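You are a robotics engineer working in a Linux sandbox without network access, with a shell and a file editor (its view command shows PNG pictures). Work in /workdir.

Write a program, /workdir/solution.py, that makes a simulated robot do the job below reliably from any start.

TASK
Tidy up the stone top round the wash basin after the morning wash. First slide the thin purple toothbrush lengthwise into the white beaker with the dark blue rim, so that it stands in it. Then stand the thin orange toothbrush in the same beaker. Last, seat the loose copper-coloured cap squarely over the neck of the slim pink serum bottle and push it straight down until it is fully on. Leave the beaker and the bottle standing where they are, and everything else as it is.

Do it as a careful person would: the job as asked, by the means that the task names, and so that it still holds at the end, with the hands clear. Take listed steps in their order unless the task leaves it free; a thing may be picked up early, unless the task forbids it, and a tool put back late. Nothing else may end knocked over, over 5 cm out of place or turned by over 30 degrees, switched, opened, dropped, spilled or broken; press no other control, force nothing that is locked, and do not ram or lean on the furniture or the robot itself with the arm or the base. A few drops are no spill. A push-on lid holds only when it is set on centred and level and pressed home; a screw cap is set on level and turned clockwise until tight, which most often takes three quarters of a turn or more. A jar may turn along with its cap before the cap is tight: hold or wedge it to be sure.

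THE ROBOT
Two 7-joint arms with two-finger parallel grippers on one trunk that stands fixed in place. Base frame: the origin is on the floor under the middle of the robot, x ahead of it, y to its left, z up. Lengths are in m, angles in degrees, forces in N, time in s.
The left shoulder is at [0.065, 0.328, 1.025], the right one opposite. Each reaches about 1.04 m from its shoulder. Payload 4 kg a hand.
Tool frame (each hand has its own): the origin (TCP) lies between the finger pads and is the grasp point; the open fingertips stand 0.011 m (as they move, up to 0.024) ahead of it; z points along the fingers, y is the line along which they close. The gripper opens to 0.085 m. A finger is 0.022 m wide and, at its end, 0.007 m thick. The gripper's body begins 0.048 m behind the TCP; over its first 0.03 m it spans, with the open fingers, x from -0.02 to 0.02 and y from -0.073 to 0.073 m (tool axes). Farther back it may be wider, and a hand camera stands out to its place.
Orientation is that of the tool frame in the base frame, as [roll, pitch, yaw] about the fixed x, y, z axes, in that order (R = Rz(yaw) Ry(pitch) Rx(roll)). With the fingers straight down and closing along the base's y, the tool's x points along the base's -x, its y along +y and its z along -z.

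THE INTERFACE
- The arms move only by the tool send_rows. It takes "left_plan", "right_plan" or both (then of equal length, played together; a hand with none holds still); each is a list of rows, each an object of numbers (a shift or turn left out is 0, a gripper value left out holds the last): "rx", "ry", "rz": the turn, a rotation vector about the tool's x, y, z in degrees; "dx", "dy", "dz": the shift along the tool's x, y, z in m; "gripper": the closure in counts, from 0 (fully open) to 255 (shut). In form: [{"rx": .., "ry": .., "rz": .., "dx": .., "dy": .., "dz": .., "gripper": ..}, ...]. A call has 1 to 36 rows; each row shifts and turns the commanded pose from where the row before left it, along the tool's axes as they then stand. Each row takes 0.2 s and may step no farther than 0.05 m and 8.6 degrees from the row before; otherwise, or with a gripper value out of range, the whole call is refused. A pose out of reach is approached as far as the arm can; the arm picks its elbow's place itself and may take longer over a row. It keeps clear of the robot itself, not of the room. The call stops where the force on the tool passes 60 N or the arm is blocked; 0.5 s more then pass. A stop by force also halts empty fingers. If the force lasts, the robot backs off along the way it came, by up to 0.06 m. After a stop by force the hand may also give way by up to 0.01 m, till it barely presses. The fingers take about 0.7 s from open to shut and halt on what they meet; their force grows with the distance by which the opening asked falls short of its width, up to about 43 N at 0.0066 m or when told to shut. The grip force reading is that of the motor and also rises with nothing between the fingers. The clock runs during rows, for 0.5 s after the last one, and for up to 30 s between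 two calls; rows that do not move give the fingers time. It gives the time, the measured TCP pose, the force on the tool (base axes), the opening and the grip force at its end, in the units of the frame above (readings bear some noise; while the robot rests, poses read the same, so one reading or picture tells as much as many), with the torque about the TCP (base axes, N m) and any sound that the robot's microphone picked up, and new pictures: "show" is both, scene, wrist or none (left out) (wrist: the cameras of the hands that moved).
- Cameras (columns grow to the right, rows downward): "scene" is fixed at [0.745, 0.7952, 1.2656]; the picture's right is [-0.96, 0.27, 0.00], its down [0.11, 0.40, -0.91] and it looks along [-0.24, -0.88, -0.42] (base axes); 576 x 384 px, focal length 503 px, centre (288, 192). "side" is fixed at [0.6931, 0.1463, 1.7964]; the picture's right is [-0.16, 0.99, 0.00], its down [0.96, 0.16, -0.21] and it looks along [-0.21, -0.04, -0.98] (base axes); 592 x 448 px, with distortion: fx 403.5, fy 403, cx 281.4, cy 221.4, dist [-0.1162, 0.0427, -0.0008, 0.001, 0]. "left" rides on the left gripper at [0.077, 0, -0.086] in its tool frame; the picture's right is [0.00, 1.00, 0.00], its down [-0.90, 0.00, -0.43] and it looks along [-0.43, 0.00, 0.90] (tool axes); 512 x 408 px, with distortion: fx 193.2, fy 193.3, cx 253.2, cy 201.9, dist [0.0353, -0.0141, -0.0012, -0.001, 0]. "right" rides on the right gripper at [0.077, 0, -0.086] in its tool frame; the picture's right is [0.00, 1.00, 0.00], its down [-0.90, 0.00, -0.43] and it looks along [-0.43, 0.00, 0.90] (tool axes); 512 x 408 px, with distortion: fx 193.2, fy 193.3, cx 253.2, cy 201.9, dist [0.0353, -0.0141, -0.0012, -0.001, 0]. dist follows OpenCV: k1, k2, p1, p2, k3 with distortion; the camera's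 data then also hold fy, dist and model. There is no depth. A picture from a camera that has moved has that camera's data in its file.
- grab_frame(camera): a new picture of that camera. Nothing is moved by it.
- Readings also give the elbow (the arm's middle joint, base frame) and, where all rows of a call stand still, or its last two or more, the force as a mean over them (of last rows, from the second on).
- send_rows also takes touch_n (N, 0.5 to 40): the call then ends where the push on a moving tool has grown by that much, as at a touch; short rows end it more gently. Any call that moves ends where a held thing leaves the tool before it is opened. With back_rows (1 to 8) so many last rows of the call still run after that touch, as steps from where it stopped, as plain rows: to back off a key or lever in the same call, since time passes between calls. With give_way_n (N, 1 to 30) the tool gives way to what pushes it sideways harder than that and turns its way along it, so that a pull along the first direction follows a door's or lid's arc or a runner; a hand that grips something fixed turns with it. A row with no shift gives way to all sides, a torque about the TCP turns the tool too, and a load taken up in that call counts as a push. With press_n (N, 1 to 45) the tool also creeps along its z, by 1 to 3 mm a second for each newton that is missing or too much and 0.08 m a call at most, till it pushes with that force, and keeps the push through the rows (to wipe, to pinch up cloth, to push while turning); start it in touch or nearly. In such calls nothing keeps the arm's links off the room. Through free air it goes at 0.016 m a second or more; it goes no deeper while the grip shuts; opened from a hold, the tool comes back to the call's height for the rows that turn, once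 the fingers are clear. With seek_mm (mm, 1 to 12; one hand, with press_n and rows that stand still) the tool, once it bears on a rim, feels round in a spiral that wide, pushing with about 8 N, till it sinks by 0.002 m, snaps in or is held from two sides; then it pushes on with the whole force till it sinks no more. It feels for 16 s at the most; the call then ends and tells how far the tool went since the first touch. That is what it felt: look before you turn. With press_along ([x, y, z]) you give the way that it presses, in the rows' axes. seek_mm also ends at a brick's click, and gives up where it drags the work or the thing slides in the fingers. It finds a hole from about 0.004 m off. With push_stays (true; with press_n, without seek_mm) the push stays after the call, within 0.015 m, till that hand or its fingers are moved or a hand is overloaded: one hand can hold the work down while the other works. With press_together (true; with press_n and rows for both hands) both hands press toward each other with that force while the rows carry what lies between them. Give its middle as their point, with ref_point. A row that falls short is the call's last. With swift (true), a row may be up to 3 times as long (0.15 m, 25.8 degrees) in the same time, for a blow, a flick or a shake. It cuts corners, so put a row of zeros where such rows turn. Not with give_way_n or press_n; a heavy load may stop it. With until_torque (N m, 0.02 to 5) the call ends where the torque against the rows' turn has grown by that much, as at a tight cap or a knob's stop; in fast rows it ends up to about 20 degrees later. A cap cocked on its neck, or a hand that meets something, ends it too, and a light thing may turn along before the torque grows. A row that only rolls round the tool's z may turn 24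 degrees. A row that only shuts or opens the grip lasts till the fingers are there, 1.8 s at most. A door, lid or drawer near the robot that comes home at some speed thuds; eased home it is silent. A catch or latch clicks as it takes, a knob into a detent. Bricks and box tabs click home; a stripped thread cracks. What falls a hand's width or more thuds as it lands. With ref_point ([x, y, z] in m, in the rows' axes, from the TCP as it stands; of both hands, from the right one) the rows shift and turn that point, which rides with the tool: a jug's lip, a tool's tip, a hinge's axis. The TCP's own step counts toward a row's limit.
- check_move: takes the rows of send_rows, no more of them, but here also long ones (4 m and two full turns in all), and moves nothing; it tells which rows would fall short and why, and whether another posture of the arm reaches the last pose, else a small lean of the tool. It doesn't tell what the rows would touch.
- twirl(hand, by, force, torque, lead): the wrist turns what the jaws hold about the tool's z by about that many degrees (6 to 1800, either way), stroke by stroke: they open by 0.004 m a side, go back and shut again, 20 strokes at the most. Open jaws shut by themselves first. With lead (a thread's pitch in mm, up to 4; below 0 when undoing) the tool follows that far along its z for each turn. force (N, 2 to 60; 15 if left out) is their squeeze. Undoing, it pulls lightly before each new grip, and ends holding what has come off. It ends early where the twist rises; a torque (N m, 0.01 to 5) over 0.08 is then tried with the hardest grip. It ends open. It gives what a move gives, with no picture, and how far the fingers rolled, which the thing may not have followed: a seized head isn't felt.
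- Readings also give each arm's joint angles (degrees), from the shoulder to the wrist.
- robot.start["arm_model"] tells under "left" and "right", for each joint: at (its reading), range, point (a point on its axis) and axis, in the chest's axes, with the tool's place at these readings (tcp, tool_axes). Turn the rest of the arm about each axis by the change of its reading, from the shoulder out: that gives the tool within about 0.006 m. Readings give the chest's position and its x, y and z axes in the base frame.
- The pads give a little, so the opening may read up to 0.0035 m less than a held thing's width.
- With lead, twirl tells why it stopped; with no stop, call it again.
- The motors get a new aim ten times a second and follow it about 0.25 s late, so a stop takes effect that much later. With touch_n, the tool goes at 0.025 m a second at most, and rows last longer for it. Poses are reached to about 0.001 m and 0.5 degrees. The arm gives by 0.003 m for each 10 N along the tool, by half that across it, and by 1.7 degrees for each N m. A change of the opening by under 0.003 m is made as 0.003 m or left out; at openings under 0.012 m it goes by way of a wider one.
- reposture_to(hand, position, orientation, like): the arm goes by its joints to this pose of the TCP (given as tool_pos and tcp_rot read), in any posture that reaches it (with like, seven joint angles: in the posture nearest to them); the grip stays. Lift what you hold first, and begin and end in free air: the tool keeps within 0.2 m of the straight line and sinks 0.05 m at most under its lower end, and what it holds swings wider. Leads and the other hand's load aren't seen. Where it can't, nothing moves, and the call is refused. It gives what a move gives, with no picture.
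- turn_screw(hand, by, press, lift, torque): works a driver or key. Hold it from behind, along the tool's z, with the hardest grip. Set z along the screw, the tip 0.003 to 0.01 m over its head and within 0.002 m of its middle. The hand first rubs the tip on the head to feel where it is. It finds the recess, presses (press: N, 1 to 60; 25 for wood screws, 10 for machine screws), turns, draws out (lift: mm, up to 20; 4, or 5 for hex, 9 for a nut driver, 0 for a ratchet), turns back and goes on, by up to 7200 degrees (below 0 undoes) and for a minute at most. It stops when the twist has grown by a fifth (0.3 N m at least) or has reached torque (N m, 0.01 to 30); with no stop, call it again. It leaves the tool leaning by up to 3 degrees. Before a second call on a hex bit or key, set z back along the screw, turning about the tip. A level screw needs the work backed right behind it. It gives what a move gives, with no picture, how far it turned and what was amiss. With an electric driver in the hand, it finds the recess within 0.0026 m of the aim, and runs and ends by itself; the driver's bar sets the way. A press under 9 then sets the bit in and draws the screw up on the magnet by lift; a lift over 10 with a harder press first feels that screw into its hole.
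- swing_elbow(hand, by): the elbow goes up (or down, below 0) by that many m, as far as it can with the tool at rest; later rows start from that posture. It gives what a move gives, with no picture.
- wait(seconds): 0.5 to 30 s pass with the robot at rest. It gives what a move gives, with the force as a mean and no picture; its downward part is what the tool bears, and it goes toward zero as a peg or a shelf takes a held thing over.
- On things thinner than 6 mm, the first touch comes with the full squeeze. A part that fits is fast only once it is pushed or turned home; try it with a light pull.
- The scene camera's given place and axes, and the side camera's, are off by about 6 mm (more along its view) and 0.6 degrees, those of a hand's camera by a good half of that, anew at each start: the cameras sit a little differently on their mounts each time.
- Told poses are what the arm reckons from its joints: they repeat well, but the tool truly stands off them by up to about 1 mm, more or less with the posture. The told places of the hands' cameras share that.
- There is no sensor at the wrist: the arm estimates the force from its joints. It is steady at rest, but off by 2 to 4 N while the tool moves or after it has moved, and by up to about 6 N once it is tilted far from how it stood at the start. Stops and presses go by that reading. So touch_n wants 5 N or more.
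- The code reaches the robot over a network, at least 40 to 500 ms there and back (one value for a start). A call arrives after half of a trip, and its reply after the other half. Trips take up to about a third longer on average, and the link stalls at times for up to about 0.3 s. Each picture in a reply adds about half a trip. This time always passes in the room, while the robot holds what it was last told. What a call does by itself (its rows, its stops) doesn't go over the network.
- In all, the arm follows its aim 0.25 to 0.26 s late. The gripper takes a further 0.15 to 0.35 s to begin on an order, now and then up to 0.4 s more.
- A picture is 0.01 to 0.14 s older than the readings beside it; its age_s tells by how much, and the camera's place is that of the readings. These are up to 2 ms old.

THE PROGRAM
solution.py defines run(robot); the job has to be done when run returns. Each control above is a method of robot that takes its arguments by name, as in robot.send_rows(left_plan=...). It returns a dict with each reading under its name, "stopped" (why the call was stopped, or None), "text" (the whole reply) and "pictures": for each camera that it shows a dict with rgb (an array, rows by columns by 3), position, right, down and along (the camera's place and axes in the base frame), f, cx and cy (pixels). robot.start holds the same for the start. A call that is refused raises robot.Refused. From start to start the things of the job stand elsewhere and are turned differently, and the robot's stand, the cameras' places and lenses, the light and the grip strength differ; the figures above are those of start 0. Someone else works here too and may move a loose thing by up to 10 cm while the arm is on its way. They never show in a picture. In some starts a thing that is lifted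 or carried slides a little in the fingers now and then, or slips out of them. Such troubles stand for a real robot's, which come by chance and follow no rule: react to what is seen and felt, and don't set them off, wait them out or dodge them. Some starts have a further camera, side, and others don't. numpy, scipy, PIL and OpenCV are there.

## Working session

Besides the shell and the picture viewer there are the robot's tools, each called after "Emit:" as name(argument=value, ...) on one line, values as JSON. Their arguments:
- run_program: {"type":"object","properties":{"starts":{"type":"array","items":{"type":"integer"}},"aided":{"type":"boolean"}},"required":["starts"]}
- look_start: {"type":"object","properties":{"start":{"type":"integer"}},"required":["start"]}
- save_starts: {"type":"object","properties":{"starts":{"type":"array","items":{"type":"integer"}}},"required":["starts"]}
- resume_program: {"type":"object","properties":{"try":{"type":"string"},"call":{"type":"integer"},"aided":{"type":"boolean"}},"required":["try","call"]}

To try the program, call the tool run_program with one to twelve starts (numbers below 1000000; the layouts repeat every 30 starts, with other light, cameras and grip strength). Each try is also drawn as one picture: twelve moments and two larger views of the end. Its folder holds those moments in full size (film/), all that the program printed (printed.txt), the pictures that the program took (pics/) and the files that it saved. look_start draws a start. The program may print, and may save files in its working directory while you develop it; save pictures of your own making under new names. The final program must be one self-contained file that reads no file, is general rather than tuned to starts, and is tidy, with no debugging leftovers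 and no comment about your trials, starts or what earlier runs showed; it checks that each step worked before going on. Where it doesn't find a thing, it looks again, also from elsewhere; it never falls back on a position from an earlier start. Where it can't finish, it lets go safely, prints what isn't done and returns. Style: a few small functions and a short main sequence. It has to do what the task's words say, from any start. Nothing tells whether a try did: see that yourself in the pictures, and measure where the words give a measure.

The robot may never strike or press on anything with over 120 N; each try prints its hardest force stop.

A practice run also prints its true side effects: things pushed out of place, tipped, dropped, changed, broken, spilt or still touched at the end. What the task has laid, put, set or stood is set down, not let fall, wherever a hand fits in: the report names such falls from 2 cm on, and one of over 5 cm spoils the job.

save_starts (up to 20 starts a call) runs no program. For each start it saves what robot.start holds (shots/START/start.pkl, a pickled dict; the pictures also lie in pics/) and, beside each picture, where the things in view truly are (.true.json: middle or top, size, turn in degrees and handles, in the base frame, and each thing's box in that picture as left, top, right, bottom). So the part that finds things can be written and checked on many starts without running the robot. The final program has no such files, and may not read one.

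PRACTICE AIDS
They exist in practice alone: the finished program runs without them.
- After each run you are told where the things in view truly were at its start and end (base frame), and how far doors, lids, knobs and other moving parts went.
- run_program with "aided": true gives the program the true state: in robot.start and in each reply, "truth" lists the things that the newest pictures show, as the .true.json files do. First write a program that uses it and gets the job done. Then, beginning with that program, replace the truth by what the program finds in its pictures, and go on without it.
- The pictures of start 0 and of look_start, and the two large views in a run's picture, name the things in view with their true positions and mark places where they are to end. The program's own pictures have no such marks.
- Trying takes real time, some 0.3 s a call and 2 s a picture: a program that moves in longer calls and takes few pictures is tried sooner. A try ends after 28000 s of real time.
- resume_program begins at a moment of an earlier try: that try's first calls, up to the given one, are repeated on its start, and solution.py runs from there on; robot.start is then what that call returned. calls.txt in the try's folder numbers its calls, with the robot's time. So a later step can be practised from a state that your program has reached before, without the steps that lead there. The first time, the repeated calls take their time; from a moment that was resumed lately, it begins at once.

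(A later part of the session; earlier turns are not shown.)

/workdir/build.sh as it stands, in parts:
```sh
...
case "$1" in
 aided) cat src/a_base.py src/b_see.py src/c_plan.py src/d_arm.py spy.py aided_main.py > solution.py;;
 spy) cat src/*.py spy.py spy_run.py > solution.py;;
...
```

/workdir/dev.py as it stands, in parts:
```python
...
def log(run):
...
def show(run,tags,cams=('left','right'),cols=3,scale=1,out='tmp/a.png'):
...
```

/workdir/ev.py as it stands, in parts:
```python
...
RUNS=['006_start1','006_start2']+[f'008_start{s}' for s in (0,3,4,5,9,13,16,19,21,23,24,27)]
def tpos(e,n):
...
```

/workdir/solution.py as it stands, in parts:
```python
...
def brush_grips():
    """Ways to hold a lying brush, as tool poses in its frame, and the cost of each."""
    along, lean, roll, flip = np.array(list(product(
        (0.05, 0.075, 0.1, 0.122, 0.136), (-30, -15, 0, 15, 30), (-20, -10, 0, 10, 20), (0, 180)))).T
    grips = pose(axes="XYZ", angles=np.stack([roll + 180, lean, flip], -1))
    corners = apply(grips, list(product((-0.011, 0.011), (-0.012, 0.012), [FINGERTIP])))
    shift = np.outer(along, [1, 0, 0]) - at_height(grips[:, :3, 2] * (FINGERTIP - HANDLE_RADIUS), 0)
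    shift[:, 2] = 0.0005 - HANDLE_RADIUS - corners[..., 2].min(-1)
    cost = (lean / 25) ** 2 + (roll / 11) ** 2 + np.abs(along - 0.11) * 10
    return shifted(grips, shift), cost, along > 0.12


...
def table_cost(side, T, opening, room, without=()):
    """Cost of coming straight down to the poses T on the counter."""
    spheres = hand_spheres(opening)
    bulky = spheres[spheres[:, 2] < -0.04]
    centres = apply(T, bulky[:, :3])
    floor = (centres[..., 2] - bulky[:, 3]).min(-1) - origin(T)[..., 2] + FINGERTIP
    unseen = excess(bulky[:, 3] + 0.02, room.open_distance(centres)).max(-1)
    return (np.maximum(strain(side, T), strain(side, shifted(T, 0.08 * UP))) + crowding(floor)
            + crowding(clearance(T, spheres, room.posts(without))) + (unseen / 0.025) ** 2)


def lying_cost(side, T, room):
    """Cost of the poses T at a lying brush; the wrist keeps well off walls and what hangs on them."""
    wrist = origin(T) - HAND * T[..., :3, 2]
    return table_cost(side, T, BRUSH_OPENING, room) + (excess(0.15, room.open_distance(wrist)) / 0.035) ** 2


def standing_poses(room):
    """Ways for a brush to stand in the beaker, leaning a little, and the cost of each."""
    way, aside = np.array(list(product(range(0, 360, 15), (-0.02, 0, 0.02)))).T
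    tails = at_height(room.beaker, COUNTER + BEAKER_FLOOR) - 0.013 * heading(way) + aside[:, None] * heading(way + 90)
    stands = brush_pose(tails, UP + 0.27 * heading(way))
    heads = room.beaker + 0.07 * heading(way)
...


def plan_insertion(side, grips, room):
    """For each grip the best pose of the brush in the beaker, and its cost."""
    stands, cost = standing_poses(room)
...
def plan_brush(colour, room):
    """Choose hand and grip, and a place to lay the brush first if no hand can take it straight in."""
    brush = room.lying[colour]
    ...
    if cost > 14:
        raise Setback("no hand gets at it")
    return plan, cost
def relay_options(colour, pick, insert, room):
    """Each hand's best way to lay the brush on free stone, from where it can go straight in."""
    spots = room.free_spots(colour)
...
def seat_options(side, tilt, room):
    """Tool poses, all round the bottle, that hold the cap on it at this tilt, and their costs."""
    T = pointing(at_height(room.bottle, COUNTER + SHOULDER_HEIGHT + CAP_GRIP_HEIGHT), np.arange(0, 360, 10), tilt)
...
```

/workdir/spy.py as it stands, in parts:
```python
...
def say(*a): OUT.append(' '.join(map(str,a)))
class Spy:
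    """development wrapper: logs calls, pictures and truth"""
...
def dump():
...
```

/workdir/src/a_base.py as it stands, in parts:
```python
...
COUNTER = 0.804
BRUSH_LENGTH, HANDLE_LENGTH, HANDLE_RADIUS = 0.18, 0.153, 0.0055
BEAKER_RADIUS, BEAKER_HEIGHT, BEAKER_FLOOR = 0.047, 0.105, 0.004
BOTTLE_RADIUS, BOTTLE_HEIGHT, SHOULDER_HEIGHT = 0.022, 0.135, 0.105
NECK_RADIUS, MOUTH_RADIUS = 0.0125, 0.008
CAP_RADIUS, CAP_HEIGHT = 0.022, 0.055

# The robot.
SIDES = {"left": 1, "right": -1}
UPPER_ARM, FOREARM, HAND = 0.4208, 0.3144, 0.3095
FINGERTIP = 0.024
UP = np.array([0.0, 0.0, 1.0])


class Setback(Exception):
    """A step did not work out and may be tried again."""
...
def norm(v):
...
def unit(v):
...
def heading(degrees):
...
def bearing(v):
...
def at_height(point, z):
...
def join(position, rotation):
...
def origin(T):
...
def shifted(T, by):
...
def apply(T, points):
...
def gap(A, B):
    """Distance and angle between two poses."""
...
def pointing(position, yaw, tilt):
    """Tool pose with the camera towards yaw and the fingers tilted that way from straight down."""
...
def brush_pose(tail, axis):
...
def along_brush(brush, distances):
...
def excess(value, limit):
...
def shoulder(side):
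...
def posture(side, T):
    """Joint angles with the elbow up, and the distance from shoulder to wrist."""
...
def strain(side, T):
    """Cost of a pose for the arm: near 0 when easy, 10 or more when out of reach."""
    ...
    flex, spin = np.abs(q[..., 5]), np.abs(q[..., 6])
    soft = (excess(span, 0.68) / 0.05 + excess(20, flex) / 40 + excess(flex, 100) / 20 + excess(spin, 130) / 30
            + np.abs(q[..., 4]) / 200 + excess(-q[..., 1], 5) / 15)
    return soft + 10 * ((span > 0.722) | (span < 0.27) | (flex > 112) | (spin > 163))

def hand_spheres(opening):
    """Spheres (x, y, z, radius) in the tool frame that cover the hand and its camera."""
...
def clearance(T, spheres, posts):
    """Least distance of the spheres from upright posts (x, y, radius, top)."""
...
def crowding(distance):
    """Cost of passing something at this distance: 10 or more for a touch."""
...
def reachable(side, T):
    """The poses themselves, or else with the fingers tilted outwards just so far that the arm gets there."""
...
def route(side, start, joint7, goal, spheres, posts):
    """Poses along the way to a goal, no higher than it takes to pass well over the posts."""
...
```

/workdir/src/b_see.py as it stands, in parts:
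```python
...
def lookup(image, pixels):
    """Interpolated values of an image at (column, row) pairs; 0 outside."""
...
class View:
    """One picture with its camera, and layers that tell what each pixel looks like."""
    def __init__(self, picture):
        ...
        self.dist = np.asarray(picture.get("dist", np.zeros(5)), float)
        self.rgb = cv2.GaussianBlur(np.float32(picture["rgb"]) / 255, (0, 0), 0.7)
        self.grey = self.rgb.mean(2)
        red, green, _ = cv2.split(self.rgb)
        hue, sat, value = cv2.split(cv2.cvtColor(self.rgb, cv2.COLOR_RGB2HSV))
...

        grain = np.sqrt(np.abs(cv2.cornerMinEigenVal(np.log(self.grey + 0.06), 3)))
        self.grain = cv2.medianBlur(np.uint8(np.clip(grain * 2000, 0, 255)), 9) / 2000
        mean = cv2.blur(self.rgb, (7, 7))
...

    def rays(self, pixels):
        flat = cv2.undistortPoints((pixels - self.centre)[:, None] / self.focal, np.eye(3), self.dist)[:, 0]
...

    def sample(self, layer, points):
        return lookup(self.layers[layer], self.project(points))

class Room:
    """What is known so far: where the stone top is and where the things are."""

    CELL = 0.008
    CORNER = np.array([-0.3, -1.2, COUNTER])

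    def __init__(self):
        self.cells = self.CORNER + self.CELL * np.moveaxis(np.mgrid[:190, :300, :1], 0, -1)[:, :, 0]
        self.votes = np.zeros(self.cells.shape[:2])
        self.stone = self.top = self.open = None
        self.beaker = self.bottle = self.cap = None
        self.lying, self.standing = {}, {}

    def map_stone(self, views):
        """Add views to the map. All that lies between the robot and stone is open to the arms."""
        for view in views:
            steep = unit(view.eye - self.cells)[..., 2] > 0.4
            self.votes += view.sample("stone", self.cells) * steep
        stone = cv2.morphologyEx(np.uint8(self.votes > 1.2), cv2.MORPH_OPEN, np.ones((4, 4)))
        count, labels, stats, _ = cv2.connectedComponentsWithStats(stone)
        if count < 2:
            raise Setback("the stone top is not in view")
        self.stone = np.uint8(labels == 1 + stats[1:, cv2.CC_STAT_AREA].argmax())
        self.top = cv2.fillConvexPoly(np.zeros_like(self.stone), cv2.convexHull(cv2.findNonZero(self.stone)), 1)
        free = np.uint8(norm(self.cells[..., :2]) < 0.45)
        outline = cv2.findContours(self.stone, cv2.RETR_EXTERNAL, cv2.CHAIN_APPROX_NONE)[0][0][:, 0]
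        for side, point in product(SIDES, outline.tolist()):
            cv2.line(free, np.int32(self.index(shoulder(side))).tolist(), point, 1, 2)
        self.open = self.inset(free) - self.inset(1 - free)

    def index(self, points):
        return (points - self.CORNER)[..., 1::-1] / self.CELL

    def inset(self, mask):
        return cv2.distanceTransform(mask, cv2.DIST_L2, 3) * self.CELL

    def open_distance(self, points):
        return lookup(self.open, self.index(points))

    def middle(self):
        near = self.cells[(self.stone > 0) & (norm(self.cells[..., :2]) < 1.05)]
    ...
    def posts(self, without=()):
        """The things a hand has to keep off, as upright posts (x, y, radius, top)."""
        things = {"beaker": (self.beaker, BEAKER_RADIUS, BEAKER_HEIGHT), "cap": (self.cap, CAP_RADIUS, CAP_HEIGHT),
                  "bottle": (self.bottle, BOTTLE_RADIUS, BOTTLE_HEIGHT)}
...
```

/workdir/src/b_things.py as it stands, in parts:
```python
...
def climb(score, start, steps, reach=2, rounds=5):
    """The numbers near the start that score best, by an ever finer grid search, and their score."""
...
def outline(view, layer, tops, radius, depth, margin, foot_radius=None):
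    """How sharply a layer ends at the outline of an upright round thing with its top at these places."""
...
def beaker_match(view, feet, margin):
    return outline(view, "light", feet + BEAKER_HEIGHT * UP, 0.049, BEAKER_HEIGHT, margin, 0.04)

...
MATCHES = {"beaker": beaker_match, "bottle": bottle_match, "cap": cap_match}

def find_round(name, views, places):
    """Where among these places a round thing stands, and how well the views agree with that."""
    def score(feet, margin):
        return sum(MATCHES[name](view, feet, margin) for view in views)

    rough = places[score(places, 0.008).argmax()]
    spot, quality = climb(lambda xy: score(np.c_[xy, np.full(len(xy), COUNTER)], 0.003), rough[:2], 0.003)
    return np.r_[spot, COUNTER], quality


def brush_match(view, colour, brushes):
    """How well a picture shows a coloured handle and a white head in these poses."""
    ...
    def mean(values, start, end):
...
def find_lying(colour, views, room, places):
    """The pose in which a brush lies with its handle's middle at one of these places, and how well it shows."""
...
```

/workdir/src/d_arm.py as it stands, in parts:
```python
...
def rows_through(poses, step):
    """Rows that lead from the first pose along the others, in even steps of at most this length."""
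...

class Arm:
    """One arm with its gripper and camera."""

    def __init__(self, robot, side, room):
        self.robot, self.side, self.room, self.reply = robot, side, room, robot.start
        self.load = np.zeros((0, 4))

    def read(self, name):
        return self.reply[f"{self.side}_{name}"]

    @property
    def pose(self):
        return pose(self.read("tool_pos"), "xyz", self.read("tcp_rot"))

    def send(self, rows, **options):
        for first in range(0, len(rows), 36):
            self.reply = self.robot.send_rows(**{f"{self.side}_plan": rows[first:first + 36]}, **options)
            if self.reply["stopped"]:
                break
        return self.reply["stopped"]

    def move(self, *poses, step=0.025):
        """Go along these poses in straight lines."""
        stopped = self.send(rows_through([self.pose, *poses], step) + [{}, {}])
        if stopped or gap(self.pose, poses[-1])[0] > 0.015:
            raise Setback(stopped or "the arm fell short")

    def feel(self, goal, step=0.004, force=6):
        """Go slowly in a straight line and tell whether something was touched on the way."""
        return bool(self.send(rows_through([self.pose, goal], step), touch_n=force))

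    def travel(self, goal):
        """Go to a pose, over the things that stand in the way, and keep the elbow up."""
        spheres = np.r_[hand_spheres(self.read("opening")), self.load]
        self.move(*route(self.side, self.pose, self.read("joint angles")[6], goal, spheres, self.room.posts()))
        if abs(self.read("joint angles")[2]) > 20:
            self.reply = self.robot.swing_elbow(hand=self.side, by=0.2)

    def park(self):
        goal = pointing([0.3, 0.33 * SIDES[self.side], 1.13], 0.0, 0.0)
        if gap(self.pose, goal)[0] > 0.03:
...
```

```bash
cd /workdir && cp -r src tmp/src_v1 && grep -h -o "the force on the tool changed.*" runs/003_start0/printed.txt runs/004_start0/printed.txt 2>/dev/null | head -2 | cut -c1-300
python3 - <<'EOF'
p='src/a_base.py';s=open(p).read()
s=s.replace("""NECK_RADIUS, MOUTH_RADIUS = 0.0125, 0.008
CAP_RADIUS, CAP_HEIGHT = 0.022, 0.055
""","""CAP_RADIUS, CAP_HEIGHT = 0.022, 0.055
ROUND = {"beaker": (BEAKER_RADIUS, BEAKER_HEIGHT), "bottle": (BOTTLE_RADIUS, BOTTLE_HEIGHT), "cap": (CAP_RADIUS, CAP_HEIGHT)}
BRUSHES = ("purple", "orange")
""")
s=s.replace("BEAKER_FLOOR = 0.047,","BEAKER_FLOOR = 0.049,")
s=s.replace("""    soft = (excess(span, 0.68) / 0.05 + excess(20, flex) / 40 + excess(flex, 100) / 20 + excess(spin, 130) / 30
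            + np.abs(q[..., 4]) / 200 + excess(-q[..., 1], 5) / 15)
    return soft + 10 * ((span > 0.722) | (span < 0.27) | (flex > 112) | (spin > 163))""",
"""    soft = ((excess(span, 0.67) / 0.03) ** 2 + excess(0.36, span) / 0.05 + excess(20, flex) / 20 + excess(flex, 100) / 20
            + excess(spin, 125) / 25 + np.abs(q[..., 4]) / 200 + excess(-q[..., 1], 5) / 15)
    return soft + 10 * ((span > 0.715) | (span < 0.28) | (flex > 112) | (spin > 160))""")
open(p,'w').write(s)

p='src/b_see.py';s=open(p).read()
a=s.index("    def rays(");b=s.index("    def sample(")
s=s[:a]+s[b:]
a=s.index("class Room:")
s=s[:a]+'''class Room:
    """What is known so far: where the stone top is and where the things are."""

    CELL = 0.008
    CORNER = np.array([-0.3, -1.2, COUNTER])

    def __init__(self):
        self.cells = self.CORNER + self.CELL * np.moveaxis(np.mgrid[:190, :300, :1], 0, -1)[:, :, 0]
        self.stone = self.top = self.open = None
        self.things, self.standing = {}, set()

    def map_stone(self, views):
        """Map the speckled stone. All that lies between the robot and stone is open to the arms."""
        votes = sum(view.sample("stone", self.cells) * (unit(view.eye - self.cells)[..., 2] > 0.4) for view in views)
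        stone = cv2.morphologyEx(np.uint8(votes > min(1.2, 0.6 * votes.max())), cv2.MORPH_OPEN, np.ones((4, 4)))
        count, labels, stats, _ = cv2.connectedComponentsWithStats(stone)
        if count < 2:
            raise Setback("the stone top is not in view")
        self.stone = np.uint8(labels == 1 + stats[1:, cv2.CC_STAT_AREA].argmax())
        hull = cv2.fillConvexPoly(np.zeros_like(stone), cv2.convexHull(cv2.findNonZero(self.stone)), 1)
        self.top = self.cells[cv2.dilate(hull, np.ones((5, 5))) > 0]
        free = np.uint8(norm(self.cells[..., :2]) < 0.45)
        border = cv2.findContours(self.stone, cv2.RETR_EXTERNAL, cv2.CHAIN_APPROX_NONE)[0][0][:, 0]
        for side, point in product(SIDES, border.tolist()):
            cv2.line(free, np.int32(self.index(shoulder(side))).tolist(), point, 1, 2)
        self.open = self.inset(free) - self.inset(1 - free)

    def index(self, points):
        return (points - self.CORNER)[..., 1::-1] / self.CELL

    def inset(self, mask):
        return cv2.distanceTransform(mask, cv2.DIST_L2, 3) * self.CELL

    def open_distance(self, points):
        return lookup(self.open, self.index(points))

    def middle(self):
        return self.cells[(self.stone > 0) & (norm(self.cells[..., :2]) < 1.05)].mean(0)

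    def place(self, name):
        """The foot of a round thing, or the middle of a brush."""
        return along_brush(self.things[name], [BRUSH_LENGTH / 2 * (name in BRUSHES)])[0]

    def around(self, name, radius=0.14):
        return self.cells[norm((self.cells - self.place(name))[..., :2]) < radius]

    def posts(self, without=()):
        """The things a hand has to keep off, as upright posts (x, y, radius, top)."""
        posts = [(*self.place(name)[:2], radius, self.place(name)[2] + height) for name, (radius, height) in ROUND.items()
                 if name in self.things and name not in without]
        for colour in self.standing:
            posts += [(x, y, 0.011, z + 0.008) for x, y, z in along_brush(self.things[colour], (0.13, 0.155, 0.18))]
        return posts

    def free_spots(self, colour):
        """Poses in which this brush would lie wholly on bare stone, and how far from its edges."""
        inset = self.inset(cv2.morphologyEx(self.stone, cv2.MORPH_CLOSE, np.ones((5, 5))))
        middles = self.cells[::4, ::4][(inset[::4, ::4] > 0.04) & (norm(self.cells[::4, ::4, :2]) < 0.9)]
        axes = heading(np.arange(0, 360, 20))
        spots = brush_pose(middles[:, None] - axes * BRUSH_LENGTH / 2 + HANDLE_RADIUS * UP, axes).reshape(-1, 4, 4)
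        shafts = along_brush(spots, np.linspace(0, BRUSH_LENGTH, 7))
        taken = [along_brush(thing, np.array([0, 0.09, 0.18]) * (name in BRUSHES))
                 for name, thing in self.things.items() if name != colour]
        apart = norm((shafts[:, :, None] - np.concatenate(taken))[..., :2]).min((1, 2))
        margin = lookup(inset, self.index(shafts)).min(1)
        free = (margin > 0.028) & (apart > 0.08)
        return spots[free], margin[free]
'''
s=s.replace("""        grain = np.sqrt(np.abs(cv2.cornerMinEigenVal(np.log(self.grey + 0.06), 3)))
        self.grain = cv2.medianBlur""","""        grain = np.sqrt(np.abs(cv2.cornerMinEigenVal(np.log(rgb.mean(2) + 0.06), 3)))
        grain = cv2.medianBlur""").replace("        self.grey = self.rgb.mean(2)\n","").replace("self.rgb","rgb").replace("self.grain","grain")
open(p,'w').write(s)

p='src/b_things.py';s=open(p).read()
a=s.index("def find_round");b=s.index("def brush_match")
s=s[:a]+'''def find_round(name, views, places):
    """The pose of a round thing that stands at one of these places, and how well the views agree with it."""
    def score(xy, margin=0.003):
        return sum(MATCHES[name](view, np.c_[xy, np.full(len(xy), places[0, 2])], margin) for view in views)

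    spot, quality = climb(score, places[score(places[:, :2], 0.008).argmax(), :2], 0.003)
    return pose([*spot, places[0, 2]]), quality / np.sqrt(len(views))


'''+s[b:]
s=s.replace("0.049, BEAKER_HEIGHT","BEAKER_RADIUS, BEAKER_HEIGHT")
s+='''

def find_standing(colour, view, room):
    """The pose in which a brush stands in the beaker, or None if it does not."""
    def poses(numbers):
        tail = room.place("beaker") + at_height(numbers, 0.008)
        return brush_pose(tail, room.place("beaker") + at_height(numbers[..., [2, 3, 3]], BEAKER_HEIGHT) - tail)

    def score(numbers):
        outside = excess(norm(numbers[:, :2]), 0.037) + excess(norm(numbers[:, 2:]), 0.043)
        return brush_match(view, colour, poses(numbers)) - 50 * outside

    numbers, quality = climb(score, np.zeros(4), 0.009, reach=5, rounds=4)
    return poses(numbers) if quality > 0.5 else None


def find_turn(colour, view, tool, grip):
    """By how many degrees a held brush has turned between the pads, or None if it does not show."""
    def score(numbers):
        poses = tool @ pose(numbers * [1, 0, 0] + numbers[:, [1]] * UP) @ np.linalg.inv(turned_grip(grip, numbers[:, 2]))
        return brush_match(view, colour, poses)

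    numbers, quality = climb(score, np.zeros(3), np.array([0.004, 0.004, 4]), reach=7)
    return numbers[2] if quality > 0.55 else None


def turned_grip(grip, degrees):
    """The grip after the brush has turned about the line between the pads."""
    pads = (FINGERTIP - HANDLE_RADIUS) * UP
    return grip @ pose(pads, "y", degrees) @ pose(-pads)


def locate(name, views, room, places):
    """Find a thing at one of these places and note it in the room; tell whether it was found."""
    found, quality = find_lying(name, views, room, places) if name in BRUSHES else find_round(name, views, places)
    if quality > (0.5 if name in BRUSHES else 0.3):
        room.things[name] = found
        return True
    return False
'''
open(p,'w').write(s)
EOF
cat > src/c_plan.py <<'EOF'


# ---------------------------------------------------------------- planning

def brush_grips():
    """Ways to hold a lying brush, as tool poses in its frame, and the cost of each."""
    along, lean, roll, flip = np.array(list(product(
        (0.05, 0.075, 0.1, 0.122, 0.134), (-30, -15, 0, 15, 30), (-20, -10, 0, 10, 20), (0, 180)))).T
    grips = pose(axes="XYZ", angles=np.stack([roll + 180, lean, flip], -1))
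    corners = apply(grips, list(product((-0.011, 0.011), (-0.012, 0.012), [FINGERTIP])))
    shift = np.outer(along, [1, 0, 0]) - at_height(grips[:, :3, 2] * (FINGERTIP - HANDLE_RADIUS), 0)
    shift[:, 2] = 0.0005 - HANDLE_RADIUS - corners[..., 2].min(-1)
    cost = (lean / 25) ** 2 + (roll / 11) ** 2 + np.abs(along - 0.11) * 10
    return shifted(grips, shift), cost, along > 0.12


GRIPS, GRIP_COST, GRIP_NEAR_HEAD = brush_grips()
BRUSH_OPENING, CAP_OPENING, CAP_GRIP_HEIGHT = 0.038, 0.066, 0.043


def table_cost(side, T, opening, room, without=()):
    """Cost of coming straight down to the poses T on the counter."""
    spheres = hand_spheres(opening)
    bulky = spheres[spheres[:, 2] < -0.04]
    centres = apply(T, bulky[:, :3])
    floor = (centres[..., 2] - bulky[:, 3]).min(-1) - origin(T)[..., 2] + FINGERTIP
    unseen = excess(bulky[:, 3] + 0.02, room.open_distance(centres)).max(-1)
    return (np.maximum(strain(side, T), strain(side, shifted(T, HOVER))) + crowding(floor)
            + crowding(clearance(T, spheres, room.posts(without))) + (unseen / 0.025) ** 2)


def lying_cost(side, T, room):
    """Cost of the poses T at a lying brush; the wrist keeps well off walls and what hangs on them."""
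    wrist = origin(T) - HAND * T[..., :3, 2]
    return table_cost(side, T, BRUSH_OPENING, room) + (excess(0.15, room.open_distance(wrist)) / 0.035) ** 2


def standing_poses(room):
    """Ways for a brush to stand in the beaker, leaning a little, and the cost of each."""
    way, aside = np.array(list(product(range(0, 360, 15), (-0.02, 0, 0.02)))).T
    beaker = room.place("beaker")
    tails = beaker + BEAKER_FLOOR * UP - 0.013 * heading(way) + aside[:, None] * heading(way + 90)
    stands = brush_pose(tails, UP + 0.27 * heading(way))
    cost = 100 * np.abs(aside) * (not room.standing)
    cost += sum(excess(0.13, norm(beaker + 0.07 * heading(way) - room.place(name))) * 30 for name in ("bottle", "cap"))
    shaft = np.linspace(0, BRUSH_LENGTH, 40)
    for other in room.standing:
        apart = norm(along_brush(stands, shaft)[:, :, None] - along_brush(room.things[other], shaft)).min((1, 2))
        cost += (excess(0.022, apart) / 0.003) ** 2
    return stands, cost


def withdrawn(T):
    """The tool drawn back level from a brush that it has let go."""
    return shifted(T, -0.045 * unit(at_height(T[..., :3, 2], 0) + 1e-9))


def plan_insertion(side, grips, room):
    """For each grip the best pose of the brush in the beaker, and its cost."""
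    stands, cost = standing_poses(room)
    spins = pose(axes="x", angles=np.arange(0, 360, 15))
    stands, cost = (stands[:, None] @ spins).reshape(-1, 4, 4), np.repeat(cost, len(spins))
    T = stands @ grips[:, None]
    outward = unit(at_height(room.place("beaker") - shoulder(side), 0))
    face_on = np.abs(T[..., :3, 1] @ unit(room.place("beaker") + 0.2 * UP - room.scene_eye))
    cost = (cost + np.maximum(strain(side, T), strain(side, shifted(T, 0.15 * stands[:, :3, 0])))
            + 3 * excess(0.8, T[..., :3, 2] @ outward) + 10 * excess(T[..., 2, 2], -0.1) + 5 * excess(0.5, face_on)
            + 4 * excess(np.abs(T[..., 2, 1]), 0.1))
    fair = cost < np.minimum(cost.min(1, keepdims=True) + 5, 10)
    cost[~fair] += 10
    passed = np.stack([T[fair], withdrawn(T[fair])])
    cost[fair] += crowding(0.008 + clearance(passed, hand_spheres(BRUSH_OPENING), room.posts()).min(0))
    return stands[cost.argmin(1)], cost.min(1)


def plan_brush(colour, room):
    """Choose hand and grip, and a place to lay the brush first if no hand can take it straight in."""
    plain = GRIP_NEAR_HEAD & (GRIP_COST < 2.6)
    insert = {side: np.full(len(GRIPS), 20.0) for side in SIDES}
    for side in SIDES:
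        insert[side][plain] = plan_insertion(side, GRIPS[plain], room)[1]
    pick = {side: GRIP_COST + lying_cost(side, room.things[colour] @ GRIPS, room) for side in SIDES}
    options = [((pick[side] + insert[side]).min(), side, GRIPS[(pick[side] + insert[side]).argmin()], None) for side in SIDES]
    if min(option[0] for option in options) > 3:
        options += relay_options(colour, pick, insert, room)
    return cheapest(options)


def relay_options(colour, pick, insert, room):
    """Each hand's best way to lay the brush on free stone, from where it can go straight in."""
    spots, margin = room.free_spots(colour)
    if not len(spots):
        return []
    plain = GRIP_NEAR_HEAD & (GRIP_COST < 0.7)
    onward = np.min([(GRIP_COST[plain] + insert[side][plain] + lying_cost(
        side, spots[:, None] @ GRIPS[plain], room)).min(1) for side in SIDES], 0)
    onward += 2 * norm(origin(spots) - origin(room.things[colour])) + 20 * excess(0.06, margin)
    best = np.argsort(onward)[:60]
    options = []
    for side in SIDES:
        grips = np.argsort(pick[side])[:12]
        cost = pick[side][grips] + onward[best, None] + lying_cost(side, spots[best, None] @ GRIPS[grips], room)
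        spot, grip = np.unravel_index(cost.argmin(), cost.shape)
        options.append((cost.min() + 2, side, GRIPS[grips[grip]], spots[best[spot]]))
    return options


def seat_options(side, tilt, room):
    """Tool poses, all round the bottle, that hold the cap on it at this tilt, and their costs."""
    T = pointing(room.place("bottle") + (SHOULDER_HEIGHT + CAP_GRIP_HEIGHT) * UP, np.arange(0, 360, 10), tilt)
    reach = np.maximum(strain(side, T), strain(side, shifted(T, 0.05 * UP)))
    return T, reach + crowding(clearance(T, hand_spheres(CAP_OPENING), room.posts(without=("bottle", "cap"))))


def plan_cap(name, room):
    """Choose the hand, its grip on the cap and its tilt, which has to serve at the bottle too."""
    options = []
    for side, tilt in product(SIDES, range(-20, 66, 5)):
        grips = pointing(CAP_GRIP_HEIGHT * UP, np.arange(0, 360, 10), tilt)
        cost = table_cost(side, room.things[name] @ grips, CAP_OPENING, room, without=[name])
        total = cost.min() + seat_options(side, tilt, room)[1].min() + ((tilt - 10) / 40) ** 2
        options.append((total, side, grips[cost.argmin()], tilt))
    return cheapest(options)


def cheapest(options):
    cost, *plan = min(options, key=lambda option: option[0])
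    if cost > 16:
        raise Setback("no hand gets at it")
    return plan
EOF
python3 - <<'EOF'
p='/workdir/src/a_base.py';s=open(p).read()
s=s.replace("UP = np.array([0.0, 0.0, 1.0])\n","UP = np.array([0.0, 0.0, 1.0])\nHOVER = 0.07 * UP\n")
open(p,'w').write(s)
p='/workdir/src/b_see.py';s=open(p).read()
s=s.replace("""    def __init__(self):
        self.cells""","""    def __init__(self, scene_eye):
        self.scene_eye = np.asarray(scene_eye)
        self.cells""")
open(p,'w').write(s)
p='/workdir/src/d_arm.py';s=open(p).read()
a=s.index("class Arm:")
s=s[:a]+'''class Arm:
    """One arm with its gripper and camera."""

    def __init__(self, robot, side, room):
        self.robot, self.side, self.room, self.reply = robot, side, room, robot.start
        self.load = self.taken_at = None
        self.camera_offset, self.heard = 0.0, ""

    def read(self, name):
        return self.reply[f"{self.side}_{name}"]

    @property
    def pose(self):
        return pose(self.read("tool_pos"), "xyz", self.read("tcp_rot"))

    def spheres(self):
        hand = hand_spheres(self.read("opening"))
        return hand if self.load is None else np.r_[hand, self.load]

    def note(self, reply):
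        """Take in a reply; tell why the call was stopped, if it was."""
        self.reply, self.heard = reply, self.heard + (reply.get("heard") or "")
        if self.load is not None and (self.read("opening") < 0.004 or "left the tool" in (reply["stopped"] or "")):
            self.load = None
            raise Setback("it slipped out of the fingers")
        return reply["stopped"]

    def send(self, rows, **options):
        for first in range(0, len(rows), 36):
            if self.note(self.robot.send_rows(**{f"{self.side}_plan": rows[first:first + 36]}, **options)):
                return self.reply["stopped"]

    def move(self, *poses, step=0.025):
        """Go along these poses in straight lines."""
        stopped = self.send(rows_through([self.pose, *poses], step) + [{}, {}])
        if stopped or gap(self.pose, poses[-1])[0] > 0.015:
            raise Setback(stopped or "the arm fell short")

    def feel(self, goal, step=0.004):
        """Go slowly till the goal or till something is touched twice in one place; tell how far short that is."""
        for _ in range(4):
            start = self.pose
            if not self.send(rows_through([start, goal], step), touch_n=7) or gap(start, self.pose)[0] < 0.003:
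                break
        return gap(self.pose, goal)[0]

    def press(self, force):
        self.send([{}] * 7, press_n=force, press_along=(-self.pose[2, :3]).tolist())

    def travel(self, goal):
        """Go to a pose, over the things that stand in the way, and keep the elbow up."""
        wanted, now = posture(self.side, goal)[0], self.read("joint angles")
        if wanted[5] * now[5] < 0 or abs(wanted[4] - now[4]) > 110 or abs(now[2]) > 60:
            self.reposture(goal)
        self.move(*route(self.side, self.pose, self.read("joint angles")[6], goal, self.spheres(), self.room.posts()))
        if abs(self.read("joint angles")[2]) > 25:
            self.note(self.robot.swing_elbow(hand=self.side, by=0.2))

    def reposture(self, goal):
        """Bend the wrist the other way, by the joints, high above the things."""
        here, there = (reachable(self.side, shifted(T, UP * excess(COUNTER + 0.33, origin(T)[2]))) for T in (self.pose, goal))
        self.move(shifted(self.pose, UP * min(0.06, origin(here)[2] - origin(self.pose)[2])), here)
        try:
            self.note(self.robot.reposture_to(
                hand=self.side, position=origin(there).tolist(), like=posture(self.side, there)[0].tolist(),
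                orientation=Rotation.from_matrix(there[:3, :3]).as_euler("xyz", degrees=True).tolist()))
        except self.robot.Refused:
            pass

    def park(self):
        goal = pointing([0.3, 0.33 * SIDES[self.side], 1.13], 0.0, 0.0)
        if gap(self.pose, goal)[0] > 0.03:
            self.travel(goal)

    def grip(self, opening):
        self.load = None
        self.send([{"gripper": int(np.clip(255 - opening * 2950, 0, 255))}])
        return self.read("opening")

    def set_down(self, tool):
        """Lay what is held on the counter, with the tool in this pose, and rise clear of it."""
        self.travel(shifted(tool, HOVER))
        self.move(shifted(tool, 0.4 * HOVER))
        self.feel(tool, step=0.003)
        self.grip(self.read("opening") + 0.025)
        self.move(shifted(self.pose, HOVER))

    def look(self):
        view = picture(self.robot, self.side)
        view.eye = view.eye - self.camera_offset * self.pose[:3, 1]
        return view

    def look_at(self, target, aside=0):
        """Go to an easy pose from which the camera sees the target ahead of the fingers, and look."""
        yaw, tilt, distance = np.array(list(product(range(-60, 61, 15), range(0, 66, 5), (0.25, 0.3)))).T
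        T = pointing((0, 0, 0), bearing(target - shoulder(self.side)) + yaw, tilt)
        sight = np.array([0.077, 0, -0.086]) + np.outer(distance, [-0.2, 0, 1])
        T = shifted(T, target - apply(T, sight[:, None])[:, 0])
        cost = (strain(self.side, T) + ((tilt - 15) / 30) ** 2 + ((yaw - aside) / 40) ** 2 + 10 * distance
                + crowding(clearance(T, self.spheres(), self.room.posts()) - 0.02))
        self.travel(T[cost.argmin()])
        return self.look()


def picture(robot, camera):
    return View(robot.grab_frame(camera=camera)["pictures"][camera])


def fixed_cameras(robot):
    return [camera for camera in ("scene", "side") if camera in robot.start["pictures"]]


def take_turn(arms, side):
    """The arm of this side, with the other one out of its way."""
    for arm in arms.values():
        if arm.side != side:
            arm.park()
    return arms[side]
'''
open(p,'w').write(s)
EOF
cat > src/e_job.py <<'EOF'


# ---------------------------------------------------------------- the steps of the job

def survey(arms, room, thorough):
    """Look over the whole top and find the things; look from more places if one is missing."""
    middle = room.middle()
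    ahead = bearing(middle)
    arm = take_turn(arms, min(SIDES, key=lambda side: norm(middle - shoulder(side))))
    views = [] if thorough else [View(shot) for shot in arm.robot.start["pictures"].values()]
    names = [name for name in (*ROUND, *BRUSHES) if name not in room.standing]
    for count, (aside, turn) in enumerate(((-0.15, 0), (0.15, 0), (0.12, 30), (0, 0), (-0.12, -30)), 1):
        place = at_height(middle - 0.24 * heading(ahead) + aside * heading(ahead + 90), COUNTER + 0.33)
        arm.travel(reachable(arm.side, pointing(place, ahead + turn, 35)))
        views.append(arm.look())
        if count == 2 and not thorough:
            room.map_stone(views)
            if all([locate(name, views, room, room.top) for name in names]):
                return
    views += [picture(arm.robot, camera) for camera in fixed_cameras(arm.robot)]
    missing = [name for name in names if not locate(name, views, room, room.top)]
    if missing:
        raise Setback(f"not found: {', '.join(missing)}")


def look_again(arm, room, name):
    """Find a thing anew near its last place, in a close picture; tell how far it is from there."""
    before = room.things[name]
    if not locate(name, [arm.look()], room, room.around(name)):
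        return np.inf
    distance, angle = gap(before, room.things[name])
    return max(distance, angle / 700)


def pick_up(arms, room, name, planner, opening, width):
    """Take a thing off the counter, following it if it has been moved; give the arm and the plan."""
    for _ in range(6):
        side, grip, rest = planner(name, room)
        arm = take_turn(arms, side)
        arm.grip(opening)
        arm.travel(shifted(room.things[name] @ grip, HOVER))
        moved = look_again(arm, room, name)
        if moved < 0.025:
            tool = room.things[name] @ grip
            arm.move(shifted(tool, 0.5 * HOVER))
            short = arm.feel(tool)
            if look_again(arm, room, name) < 0.012 and short < 0.005:
                break
            arm.move(shifted(arm.pose, HOVER))
            moved = look_again(arm, room, name)
        if moved == np.inf:
            raise Setback("it is no longer in view")
    else:
        raise Setback("the hand does not get down to it")
    if abs(arm.grip(0) - width) > 0.005:
        arm.grip(opening)
        raise Setback("the fingers missed it")
    inside = [[0, 0, CAP_HEIGHT / 2]] if name == "cap" else np.outer(np.linspace(0, BRUSH_LENGTH, 7), [1, 0, 0])
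    arm.load = np.c_[apply(np.linalg.inv(grip), inside), np.full(len(inside), width / 2 + 0.013)]
    arm.taken_at = tool
    return arm, grip, rest


def align_camera(arm, colour, grip):
    """The fingers have centred the brush: what the camera sees beside that is its own offset."""
    view, brush, across = arm.look(), arm.pose @ np.linalg.inv(grip), arm.pose[:3, 1]
    offset, quality = climb(lambda y: brush_match(view, colour, shifted(brush, y * across)), [0], 0.002, reach=5)
    if quality > 0.4:
        arm.camera_offset += offset[0]


def inspect_beaker(arm, room, colours):
    """Find the beaker anew, and note which of these brushes stand in it; look from elsewhere if one is missed."""
    found = False
    for aside in (0, 40, -40):
        view = arm.look_at(room.place("beaker") + BEAKER_HEIGHT * UP, aside)
        if locate("beaker", [view], room, room.around("beaker")):
            found = True
            poses = {colour: find_standing(colour, view, room) for colour in colours}
            room.things.update({colour: brush for colour, brush in poses.items() if brush is not None})
            colours = {colour for colour, brush in poses.items() if brush is None}
            room.standing |= set(poses) - colours
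            if not colours:
                break
    if not found:
        raise Setback("the beaker is not where it was")
    room.standing -= colours


def line_up(arm, room, colour, grip):
    """Hold the brush over the beaker, in line with its way in, allowing for any turn between the pads."""
    for _ in range(4):
        stands, costs = plan_insertion(arm.side, grip[None], room)
        stand = cheapest([(costs[0], stands[0])])[0]
        arm.travel(shifted(stand @ grip, 0.15 * stand[:3, 0]))
        turns = (find_turn(colour, picture(arm.robot, camera), arm.pose, grip) for camera in fixed_cameras(arm.robot))
        turn = next((turn for turn in turns if turn is not None), 0)
        grip = turned_grip(grip, turn)
        if abs(turn) < 4:
            return stand @ grip, stand[:3, 0]
    raise Setback("the brush keeps turning in the fingers")


def stand_brush(arms, room, colour):
    for _ in range(3):
        arm, grip, spot = pick_up(arms, room, colour, plan_brush, BRUSH_OPENING, 2 * HANDLE_RADIUS)
        align_camera(arm, colour, grip)
        arm.move(shifted(arm.pose, HOVER))
        if spot is None:
            break
        arm.set_down(spot @ grip)
        room.things[colour] = spot
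    else:
        raise Setback("no hand can take it to the beaker")
    inspect_beaker(arm, room, set(room.standing))
    tool, axis = line_up(arm, room, colour, grip)
    arm.move(shifted(tool, 0.135 * axis), step=0.01)
    arm.feel(shifted(tool, 0.025 * axis), step=0.005)
    if arm.feel(shifted(tool, -0.012 * axis), step=0.002) > 0.027:
        raise Setback("the brush does not reach the beaker's floor")
    arm.grip(BRUSH_OPENING)
    arm.move(withdrawn(arm.pose), step=0.008)
    inspect_beaker(arm, room, room.standing | {colour})
    if colour not in room.standing:
        raise Setback("the brush does not stand in the beaker")


def sight_neck(arm, room, tilt):
    """With cap and bottle in one picture, work out the tool pose that holds the cap fully on the bottle."""
    for _ in range(3):
        poses, costs = seat_options(arm.side, tilt, room)
        seat = cheapest(zip(costs, poses))[0]
        ahead = np.cross(UP, seat[:3, 1])
        arm.travel(shifted(seat, 0.05 * UP - (0.06 + 0.0003 * abs(tilt - 20)) * ahead))
        view, bottle = arm.look(), room.place("bottle")
        if not locate("bottle", [view], room, room.around("bottle")):
            raise Setback("the bottle is not where it was")
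        if norm(room.place("bottle") - bottle) < 0.012:
            top = origin(arm.pose) + (CAP_HEIGHT - CAP_GRIP_HEIGHT) * UP
            held = climb(lambda xy: outline(view, "warm", top + np.c_[xy, 0 * xy[:, 0]], CAP_RADIUS - 0.001, 0, 0.002),
                         [0, 0], 0.002, reach=5)[0]
            return shifted(seat, room.place("bottle") - bottle - [*held, 0])
    raise Setback("the bottle does not keep still")


def slip_on(arm, seat):
    """Lower the cap over the neck; where it lands on top of it, lift it and try a little to one side."""
    rings = [(0, 0)] + [(radius, angle) for radius, step in ((0.003, 60), (0.006, 30)) for angle in range(0, 360, step)]
    for radius, angle in rings:
        aim = shifted(seat, radius * heading(bearing(seat[:3, 1]) + 90 + angle))
        clear = origin(seat)[2] + BOTTLE_HEIGHT - SHOULDER_HEIGHT + 0.007
        lifted = shifted(arm.pose, UP * excess(clear, origin(arm.pose)[2]))
        arm.move(lifted, shifted(aim, UP * (clear - origin(aim)[2])), step=0.008)
        if arm.feel(shifted(aim, -0.004 * UP), step=0.002) < 0.014:
            return
    raise Setback("the cap does not find the neck")


def push_home(arm):
    """Push straight down, harder each time, till the cap snaps on or the fingers slide; then ease off."""
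    start = origin(arm.pose)[2]
    for force in (15, 25, 35, 45):
        arm.press(force)
        if "snap" in arm.heard or origin(arm.pose)[2] < start - 0.008:
            break
    arm.press(6)


def fit_cap(arms, room, name):
    arm, _, tilt = pick_up(arms, room, name, plan_cap, CAP_OPENING, 2 * CAP_RADIUS)
    del room.things[name]
    arm.move(shifted(arm.pose, HOVER))
    seat = sight_neck(arm, room, tilt)
    arm.heard = ""
    slip_on(arm, seat)
    arm.load, room.things[name] = None, shifted(room.things["bottle"], SHOULDER_HEIGHT * UP)
    push_home(arm)
    arm.grip(CAP_OPENING)
    arm.move(shifted(seat, 0.06 * UP), step=0.01)
    if "snap" not in arm.heard:
        arm.grip(0)
        top = room.place(name) + CAP_HEIGHT * UP
        tips = apply(seat, [[-0.011 * np.sign(tilt), 0, FINGERTIP]])[0]
        arm.travel(shifted(seat, top - tips + 0.02 * UP))
        arm.feel(shifted(seat, top - tips - 0.008 * UP), step=0.002)
        push_home(arm)
        arm.move(shifted(arm.pose, 0.05 * UP), step=0.01)
    view = arm.look_at(room.place(name) + CAP_HEIGHT * UP)
    if not locate(name, [view], room, room.around("bottle", 0.03) + SHOULDER_HEIGHT * UP):
        raise Setback("the cap is not on the bottle")
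    if "snap" not in arm.heard:
        raise Setback("the cap did not snap on")


def let_go(arms, room):
    """Put back what a hand still holds."""
    for arm in arms.values():
        if arm.load is not None:
            arm.look_at(room.place("beaker") + BEAKER_HEIGHT * UP)
            arm.set_down(arm.taken_at)


def persist(arms, room, step, name):
    """Do a step, and after a setback let go, look round and begin it again; tell whether it got done."""
    for attempt in range(6):
        try:
            let_go(arms, room)
            if attempt or not room.things:
                survey(arms, room, thorough=attempt > 0)
            step(arms, room, name)
            return True
        except (Setback, arms["left"].robot.Refused) as trouble:
            print(f"{name}: {trouble}")
    return False


def run(robot):
    room = Room(robot.start["pictures"]["scene"]["position"])
    room.map_stone([View(shot) for shot in robot.start["pictures"].values()])
    arms = {side: Arm(robot, side, room) for side in SIDES}
    to_do = [(stand_brush, "purple"), (stand_brush, "orange"), (fit_cap, "cap")]
    while to_do and persist(arms, room, *to_do[0]):
        to_do.pop(0)
    let_go(arms, room)
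    for arm in arms.values():
        arm.park()
    print("Not done: " + ", ".join(name for _, name in to_do) if to_do else "Done.")
EOF
cat > spy_run.py <<'EOF'

def _wrap(name,show=None):
    f=globals()[name]
    def g(*a,**k):
        old=TAG[0];TAG[0]=name+':'+next((x for x in a if isinstance(x,str)),'')
        try: r=f(*a,**k)
        except Setback as e: say('SETBACK',name,e);raise
        finally: TAG[0]=old
        if show: show(r,*a)
        return r
    globals()[name]=g
def _tp(n): t=TR[n];return np.array(t.get('centre',t.get('top')))
def _loc(r,name,views,room,places):
    say('LOCATE',name,len(views),r,np.round(room.place(name),3) if r else '',np.round((room.place(name)-_tp(name))[:2]*1000,1) if r and name in TR else '')
def _pick(r,arms,room,name,*a): HELD[0]=name;say('PICKED',name,r[0].side,'relay' if isinstance(r[2],np.ndarray) else r[2])
for n in('survey','look_again','inspect_beaker','line_up','slip_on','push_home','stand_brush','fit_cap'): _wrap(n)
_wrap('locate',_loc);_wrap('pick_up',_pick)
_wrap('align_camera',lambda r,arm,*a:say('OFFSET',round(arm.camera_offset*1000,1)))
_wrap('find_turn',lambda r,c,v,tool,grip:say('TURN',r,'tail-true',np.round((np.array(TR[c]['centre'])-along_brush(tool@np.linalg.inv(turned_grip(grip,r or 0)),[0.09])[0])*1000,1) if c in TR else ''))
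_wrap('find_standing',lambda r,c,v,room:say('STANDING',c,r is not None and (np.round(origin(r)-room.place('beaker'),3),np.round(r[:3,0],2)),TR.get(c,{}).get('yaw'),TR.get(c,{}).get('foot_top_z')))
_wrap('sight_neck',lambda r,arm,room,tilt:say('SIGHT err',np.round((origin(r)+_tp('cap')-origin(arm.pose)-_tp('bottle'))[:2]*1000,1) if 'cap' in TR else '','tilt',tilt,TR.get('cap',{}).get('tilt')))
_cheap=cheapest
def cheapest(o):
    o=list(o);b=min(o,key=lambda x:x[0]);say('COST',round(float(b[0]),1),b[1] if isinstance(b[1],str) else '');return _cheap(o)
_run=run
def run(robot):
    try: _run(Spy(robot))
    finally: dump()
EOF
./build.sh spy
cat > tmp/e3.py <<'EOF'
exec(open('ev.py').read())
for r in RUNS:
    L=dev.log(r);room=Room(L[0]['pic']['position']);out=f'{r[9:]:3}'
    G=None
    for e in L:
        c,_,w=e['tag'].partition('_')
        if c not in BRUSHES: continue
        t=e['truth'][c]
        if w=='shut':
            side=e['cam'];tool=pose(e['read'][side+'_tool_pos'],'xyz',e['read'][side+'_tcp_rot']);u=heading(t['yaw'])
            G=np.linalg.inv(brush_pose(at_height(np.array(t['centre'])-0.09*u,COUNTER+HANDLE_RADIUS),u))@tool
        if w=='over' and e['cam'] in('scene','side'):
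            tool=pose(e['read'][side+'_tool_pos'],'xyz',e['read'][side+'_tcp_rot'])
            v=View(e['pic'])
            def score(numbers):
                return brush_match(v,c,tool @ pose(numbers * [1, 0, 0] + numbers[:, [1]] * UP) @ np.linalg.inv(turned_grip(G, numbers[:, 2])))
            n,q=climb(score, np.zeros(3), np.array([0.004, 0.004, 4]), reach=7)
            a=np.arange(-20,20,0.2);tr=a[norm(along_brush(tool@np.linalg.inv(turned_grip(G,a)),[0.09])[:,0]-t['centre']).argmin()]
            out+=f' {c[0]}{e["cam"][:2]} {n[2]:.1f}/{tr:.1f} q{q:.2f}|'
        if w in('check','view') and e['cam'] in SIDES:
            v=View(e['pic']);room.things['beaker']=pose(at_height(tpos(e,'beaker'),COUNTER));locate('beaker',[v],room,room.around('beaker',0.03))
            for cc in BRUSHES:
                B=find_standing(cc,v,room);tt=e['truth'][cc];ins=tt['foot_top_z'][0]<0.81 and tt['foot_top_z'][1]>0.9
                if B is not None or ins: out+=f' [{c[0]}{w} {cc[0]} {ins} '+('None]' if B is None else f'{brush_match(v,cc,B):.2f} {norm(along_brush(B,[.09])[0]-tt["centre"])*1000:.0f}mm {bearing(B[:3,0])-tt["yaw"]:.0f}]')
    print(out)
EOF
python3 tmp/e3.py
```

```text
the force on the tool changed by as much as was asked; the commanded pose now lies on the row's line, as far along as the tool got [0.6785, 0.2217, 0.9532] [-179.9, -31.0, -10.3] F [-2.3, 1.0, -0.6] [0.03, -0.24, 0.23] op 0.0432 42.0 [6.5, 29.5, -4.7, 94.0, 5.1, 25.6, -3.7]
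the force on the tool changed by as much as was asked; the commanded pose now lies on the row's line, as far along as the tool got
1023 solution.py
1   psc 0.0/3.6 q0.95| psi -4.2/3.6 q1.36| [pcheck p True 1.39 16mm 4] osc 0.0/1.8 q1.24| osi -2.8/1.8 q0.56| [ocheck p True 1.52 9mm -10] [ocheck o True 1.02 13mm 9]
2   psc 0.8/2.6 q1.01| psi -1.2/2.6 q0.39| [pcheck p True 1.52 6mm 0] osc 0.2/4.0 q0.87| osi -35.5/4.0 q0.00| [ocheck p True 1.37 19mm -23] [ocheck o True 0.87 6mm 7]
0   psc -7.2/-3.6 q0.84| psi -5.5/-3.6 q0.71| psc -7.5/-3.0 q0.83| psi -5.5/-3.0 q0.76| [pcheck p True 1.46 3mm -0] [oview p True 1.40 17mm -102] osc -0.8/3.2 q0.91| osi -19.5/3.2 q0.07| [ocheck p True 1.26 13mm -4] [ocheck o True 1.16 11mm -3]
3   psc -0.5/3.8 q0.99| psi -3.0/3.8 q0.99| [pcheck p True 1.51 4mm -1] [oview p True 1.42 6mm -5] osc 1.2/2.4 q0.86| osi -9.8/2.4 q0.33| [ocheck p True 1.23 7mm -6] [ocheck o True 1.23 11mm -11]
4   psc 0.8/3.8 q0.99| psi -2.5/3.8 q0.61| [pcheck p True 1.52 5mm -0] [oview p True 1.33 15mm -73] osc -4.5/-6.4 q1.15| osi -5.5/-6.4 q0.65| osc -5.0/-6.8 q1.15| osi -7.0/-6.8 q0.69| [ocheck p True 1.01 6mm -9] [ocheck o True 1.29 21mm -73]
5   psc 0.0/3.2 q0.67| psi 0.0/3.2 q0.70| [pcheck p True 1.41 15mm -3]
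9   psc -0.2/3.6 q0.89| psi -0.2/3.6 q0.95| [pcheck p True 1.37 22mm 17] [oview p True 1.36 20mm 13] osc -0.2/3.4 q0.93| osi -9.0/3.4 q0.40| [ocheck p True 1.20 6mm 3] [ocheck o True 1.37 4mm 3]
13  psc -1.0/3.0 q0.83| psi -5.2/3.0 q0.55| [pcheck p True 1.38 11mm 0] [oview p True 1.47 14mm -27] osc 1.2/0.2 q0.99| osi -1.5/0.2 q0.62| [ocheck p True 1.46 7mm -7]
16  psc -0.2/3.8 q1.01| psi -11.0/3.6 q0.73| [pcheck p True 1.44 8mm -0] [oview p True 1.48 9mm -3] osc -0.5/3.0 q0.90| osi -13.8/3.0 q0.70| [ocheck p True 1.12 18mm -30] [ocheck o True 1.33 8mm 1]
19  [pview p False 0.61 164mm -188] psc 9.2/10.2 q1.10| psi 13.2/10.2 q0.17| psc 10.2/11.0 q1.09| psi 17.5/11.0 q0.91| [pcheck p True 1.34 15mm 3] [oview p True 1.06 22mm -96] [oview o False 0.59 176mm 186] osc 7.5/5.8 q1.27| osi 10.2/5.8 q0.45| osc 7.2/5.0 q1.28| osi 12.0/5.0 q0.61| [ocheck p True 1.11 9mm -8] [ocheck o True 1.02 21mm -88]
21  psc 0.2/3.0 q0.98| psi -4.5/3.0 q0.37| [pcheck p True 1.41 10mm 1] [oview p True 1.31 19mm -116]
23  psc 6.2/2.6 q0.48| psi -21.0/2.6 q0.45| [pcheck p True 1.40 14mm -34] [oview p True 1.46 17mm -45] osc 2.5/2.8 q0.74| osi -15.8/2.8 q0.37| [ocheck p True 1.19 19mm -54] [ocheck o True 1.30 10mm -7]
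24  psc 0.5/4.0 q0.99| psi 20.5/4.0 q0.19| [pcheck p True 1.38 27mm -37] [oview p True 1.40 25mm -14] osc -1.0/3.0 q0.94| osi 2.2/3.0 q0.34| [ocheck p True 1.33 14mm -4] [ocheck o True 1.28 7mm -1]
27  psc -2.0/-3.2 q0.92| psi -12.8/-3.2 q1.03| psc -2.0/-3.0 q0.89| psi -14.2/-3.0 q0.91| [pcheck p True 1.42 20mm -5] [oview p True 1.42 20mm -11] osc -6.2/2.2 q0.96| osi -11.5/2.2 q0.42| [ocheck p True 1.30 20mm -27] [ocheck o True 1.41 6mm -0]
```

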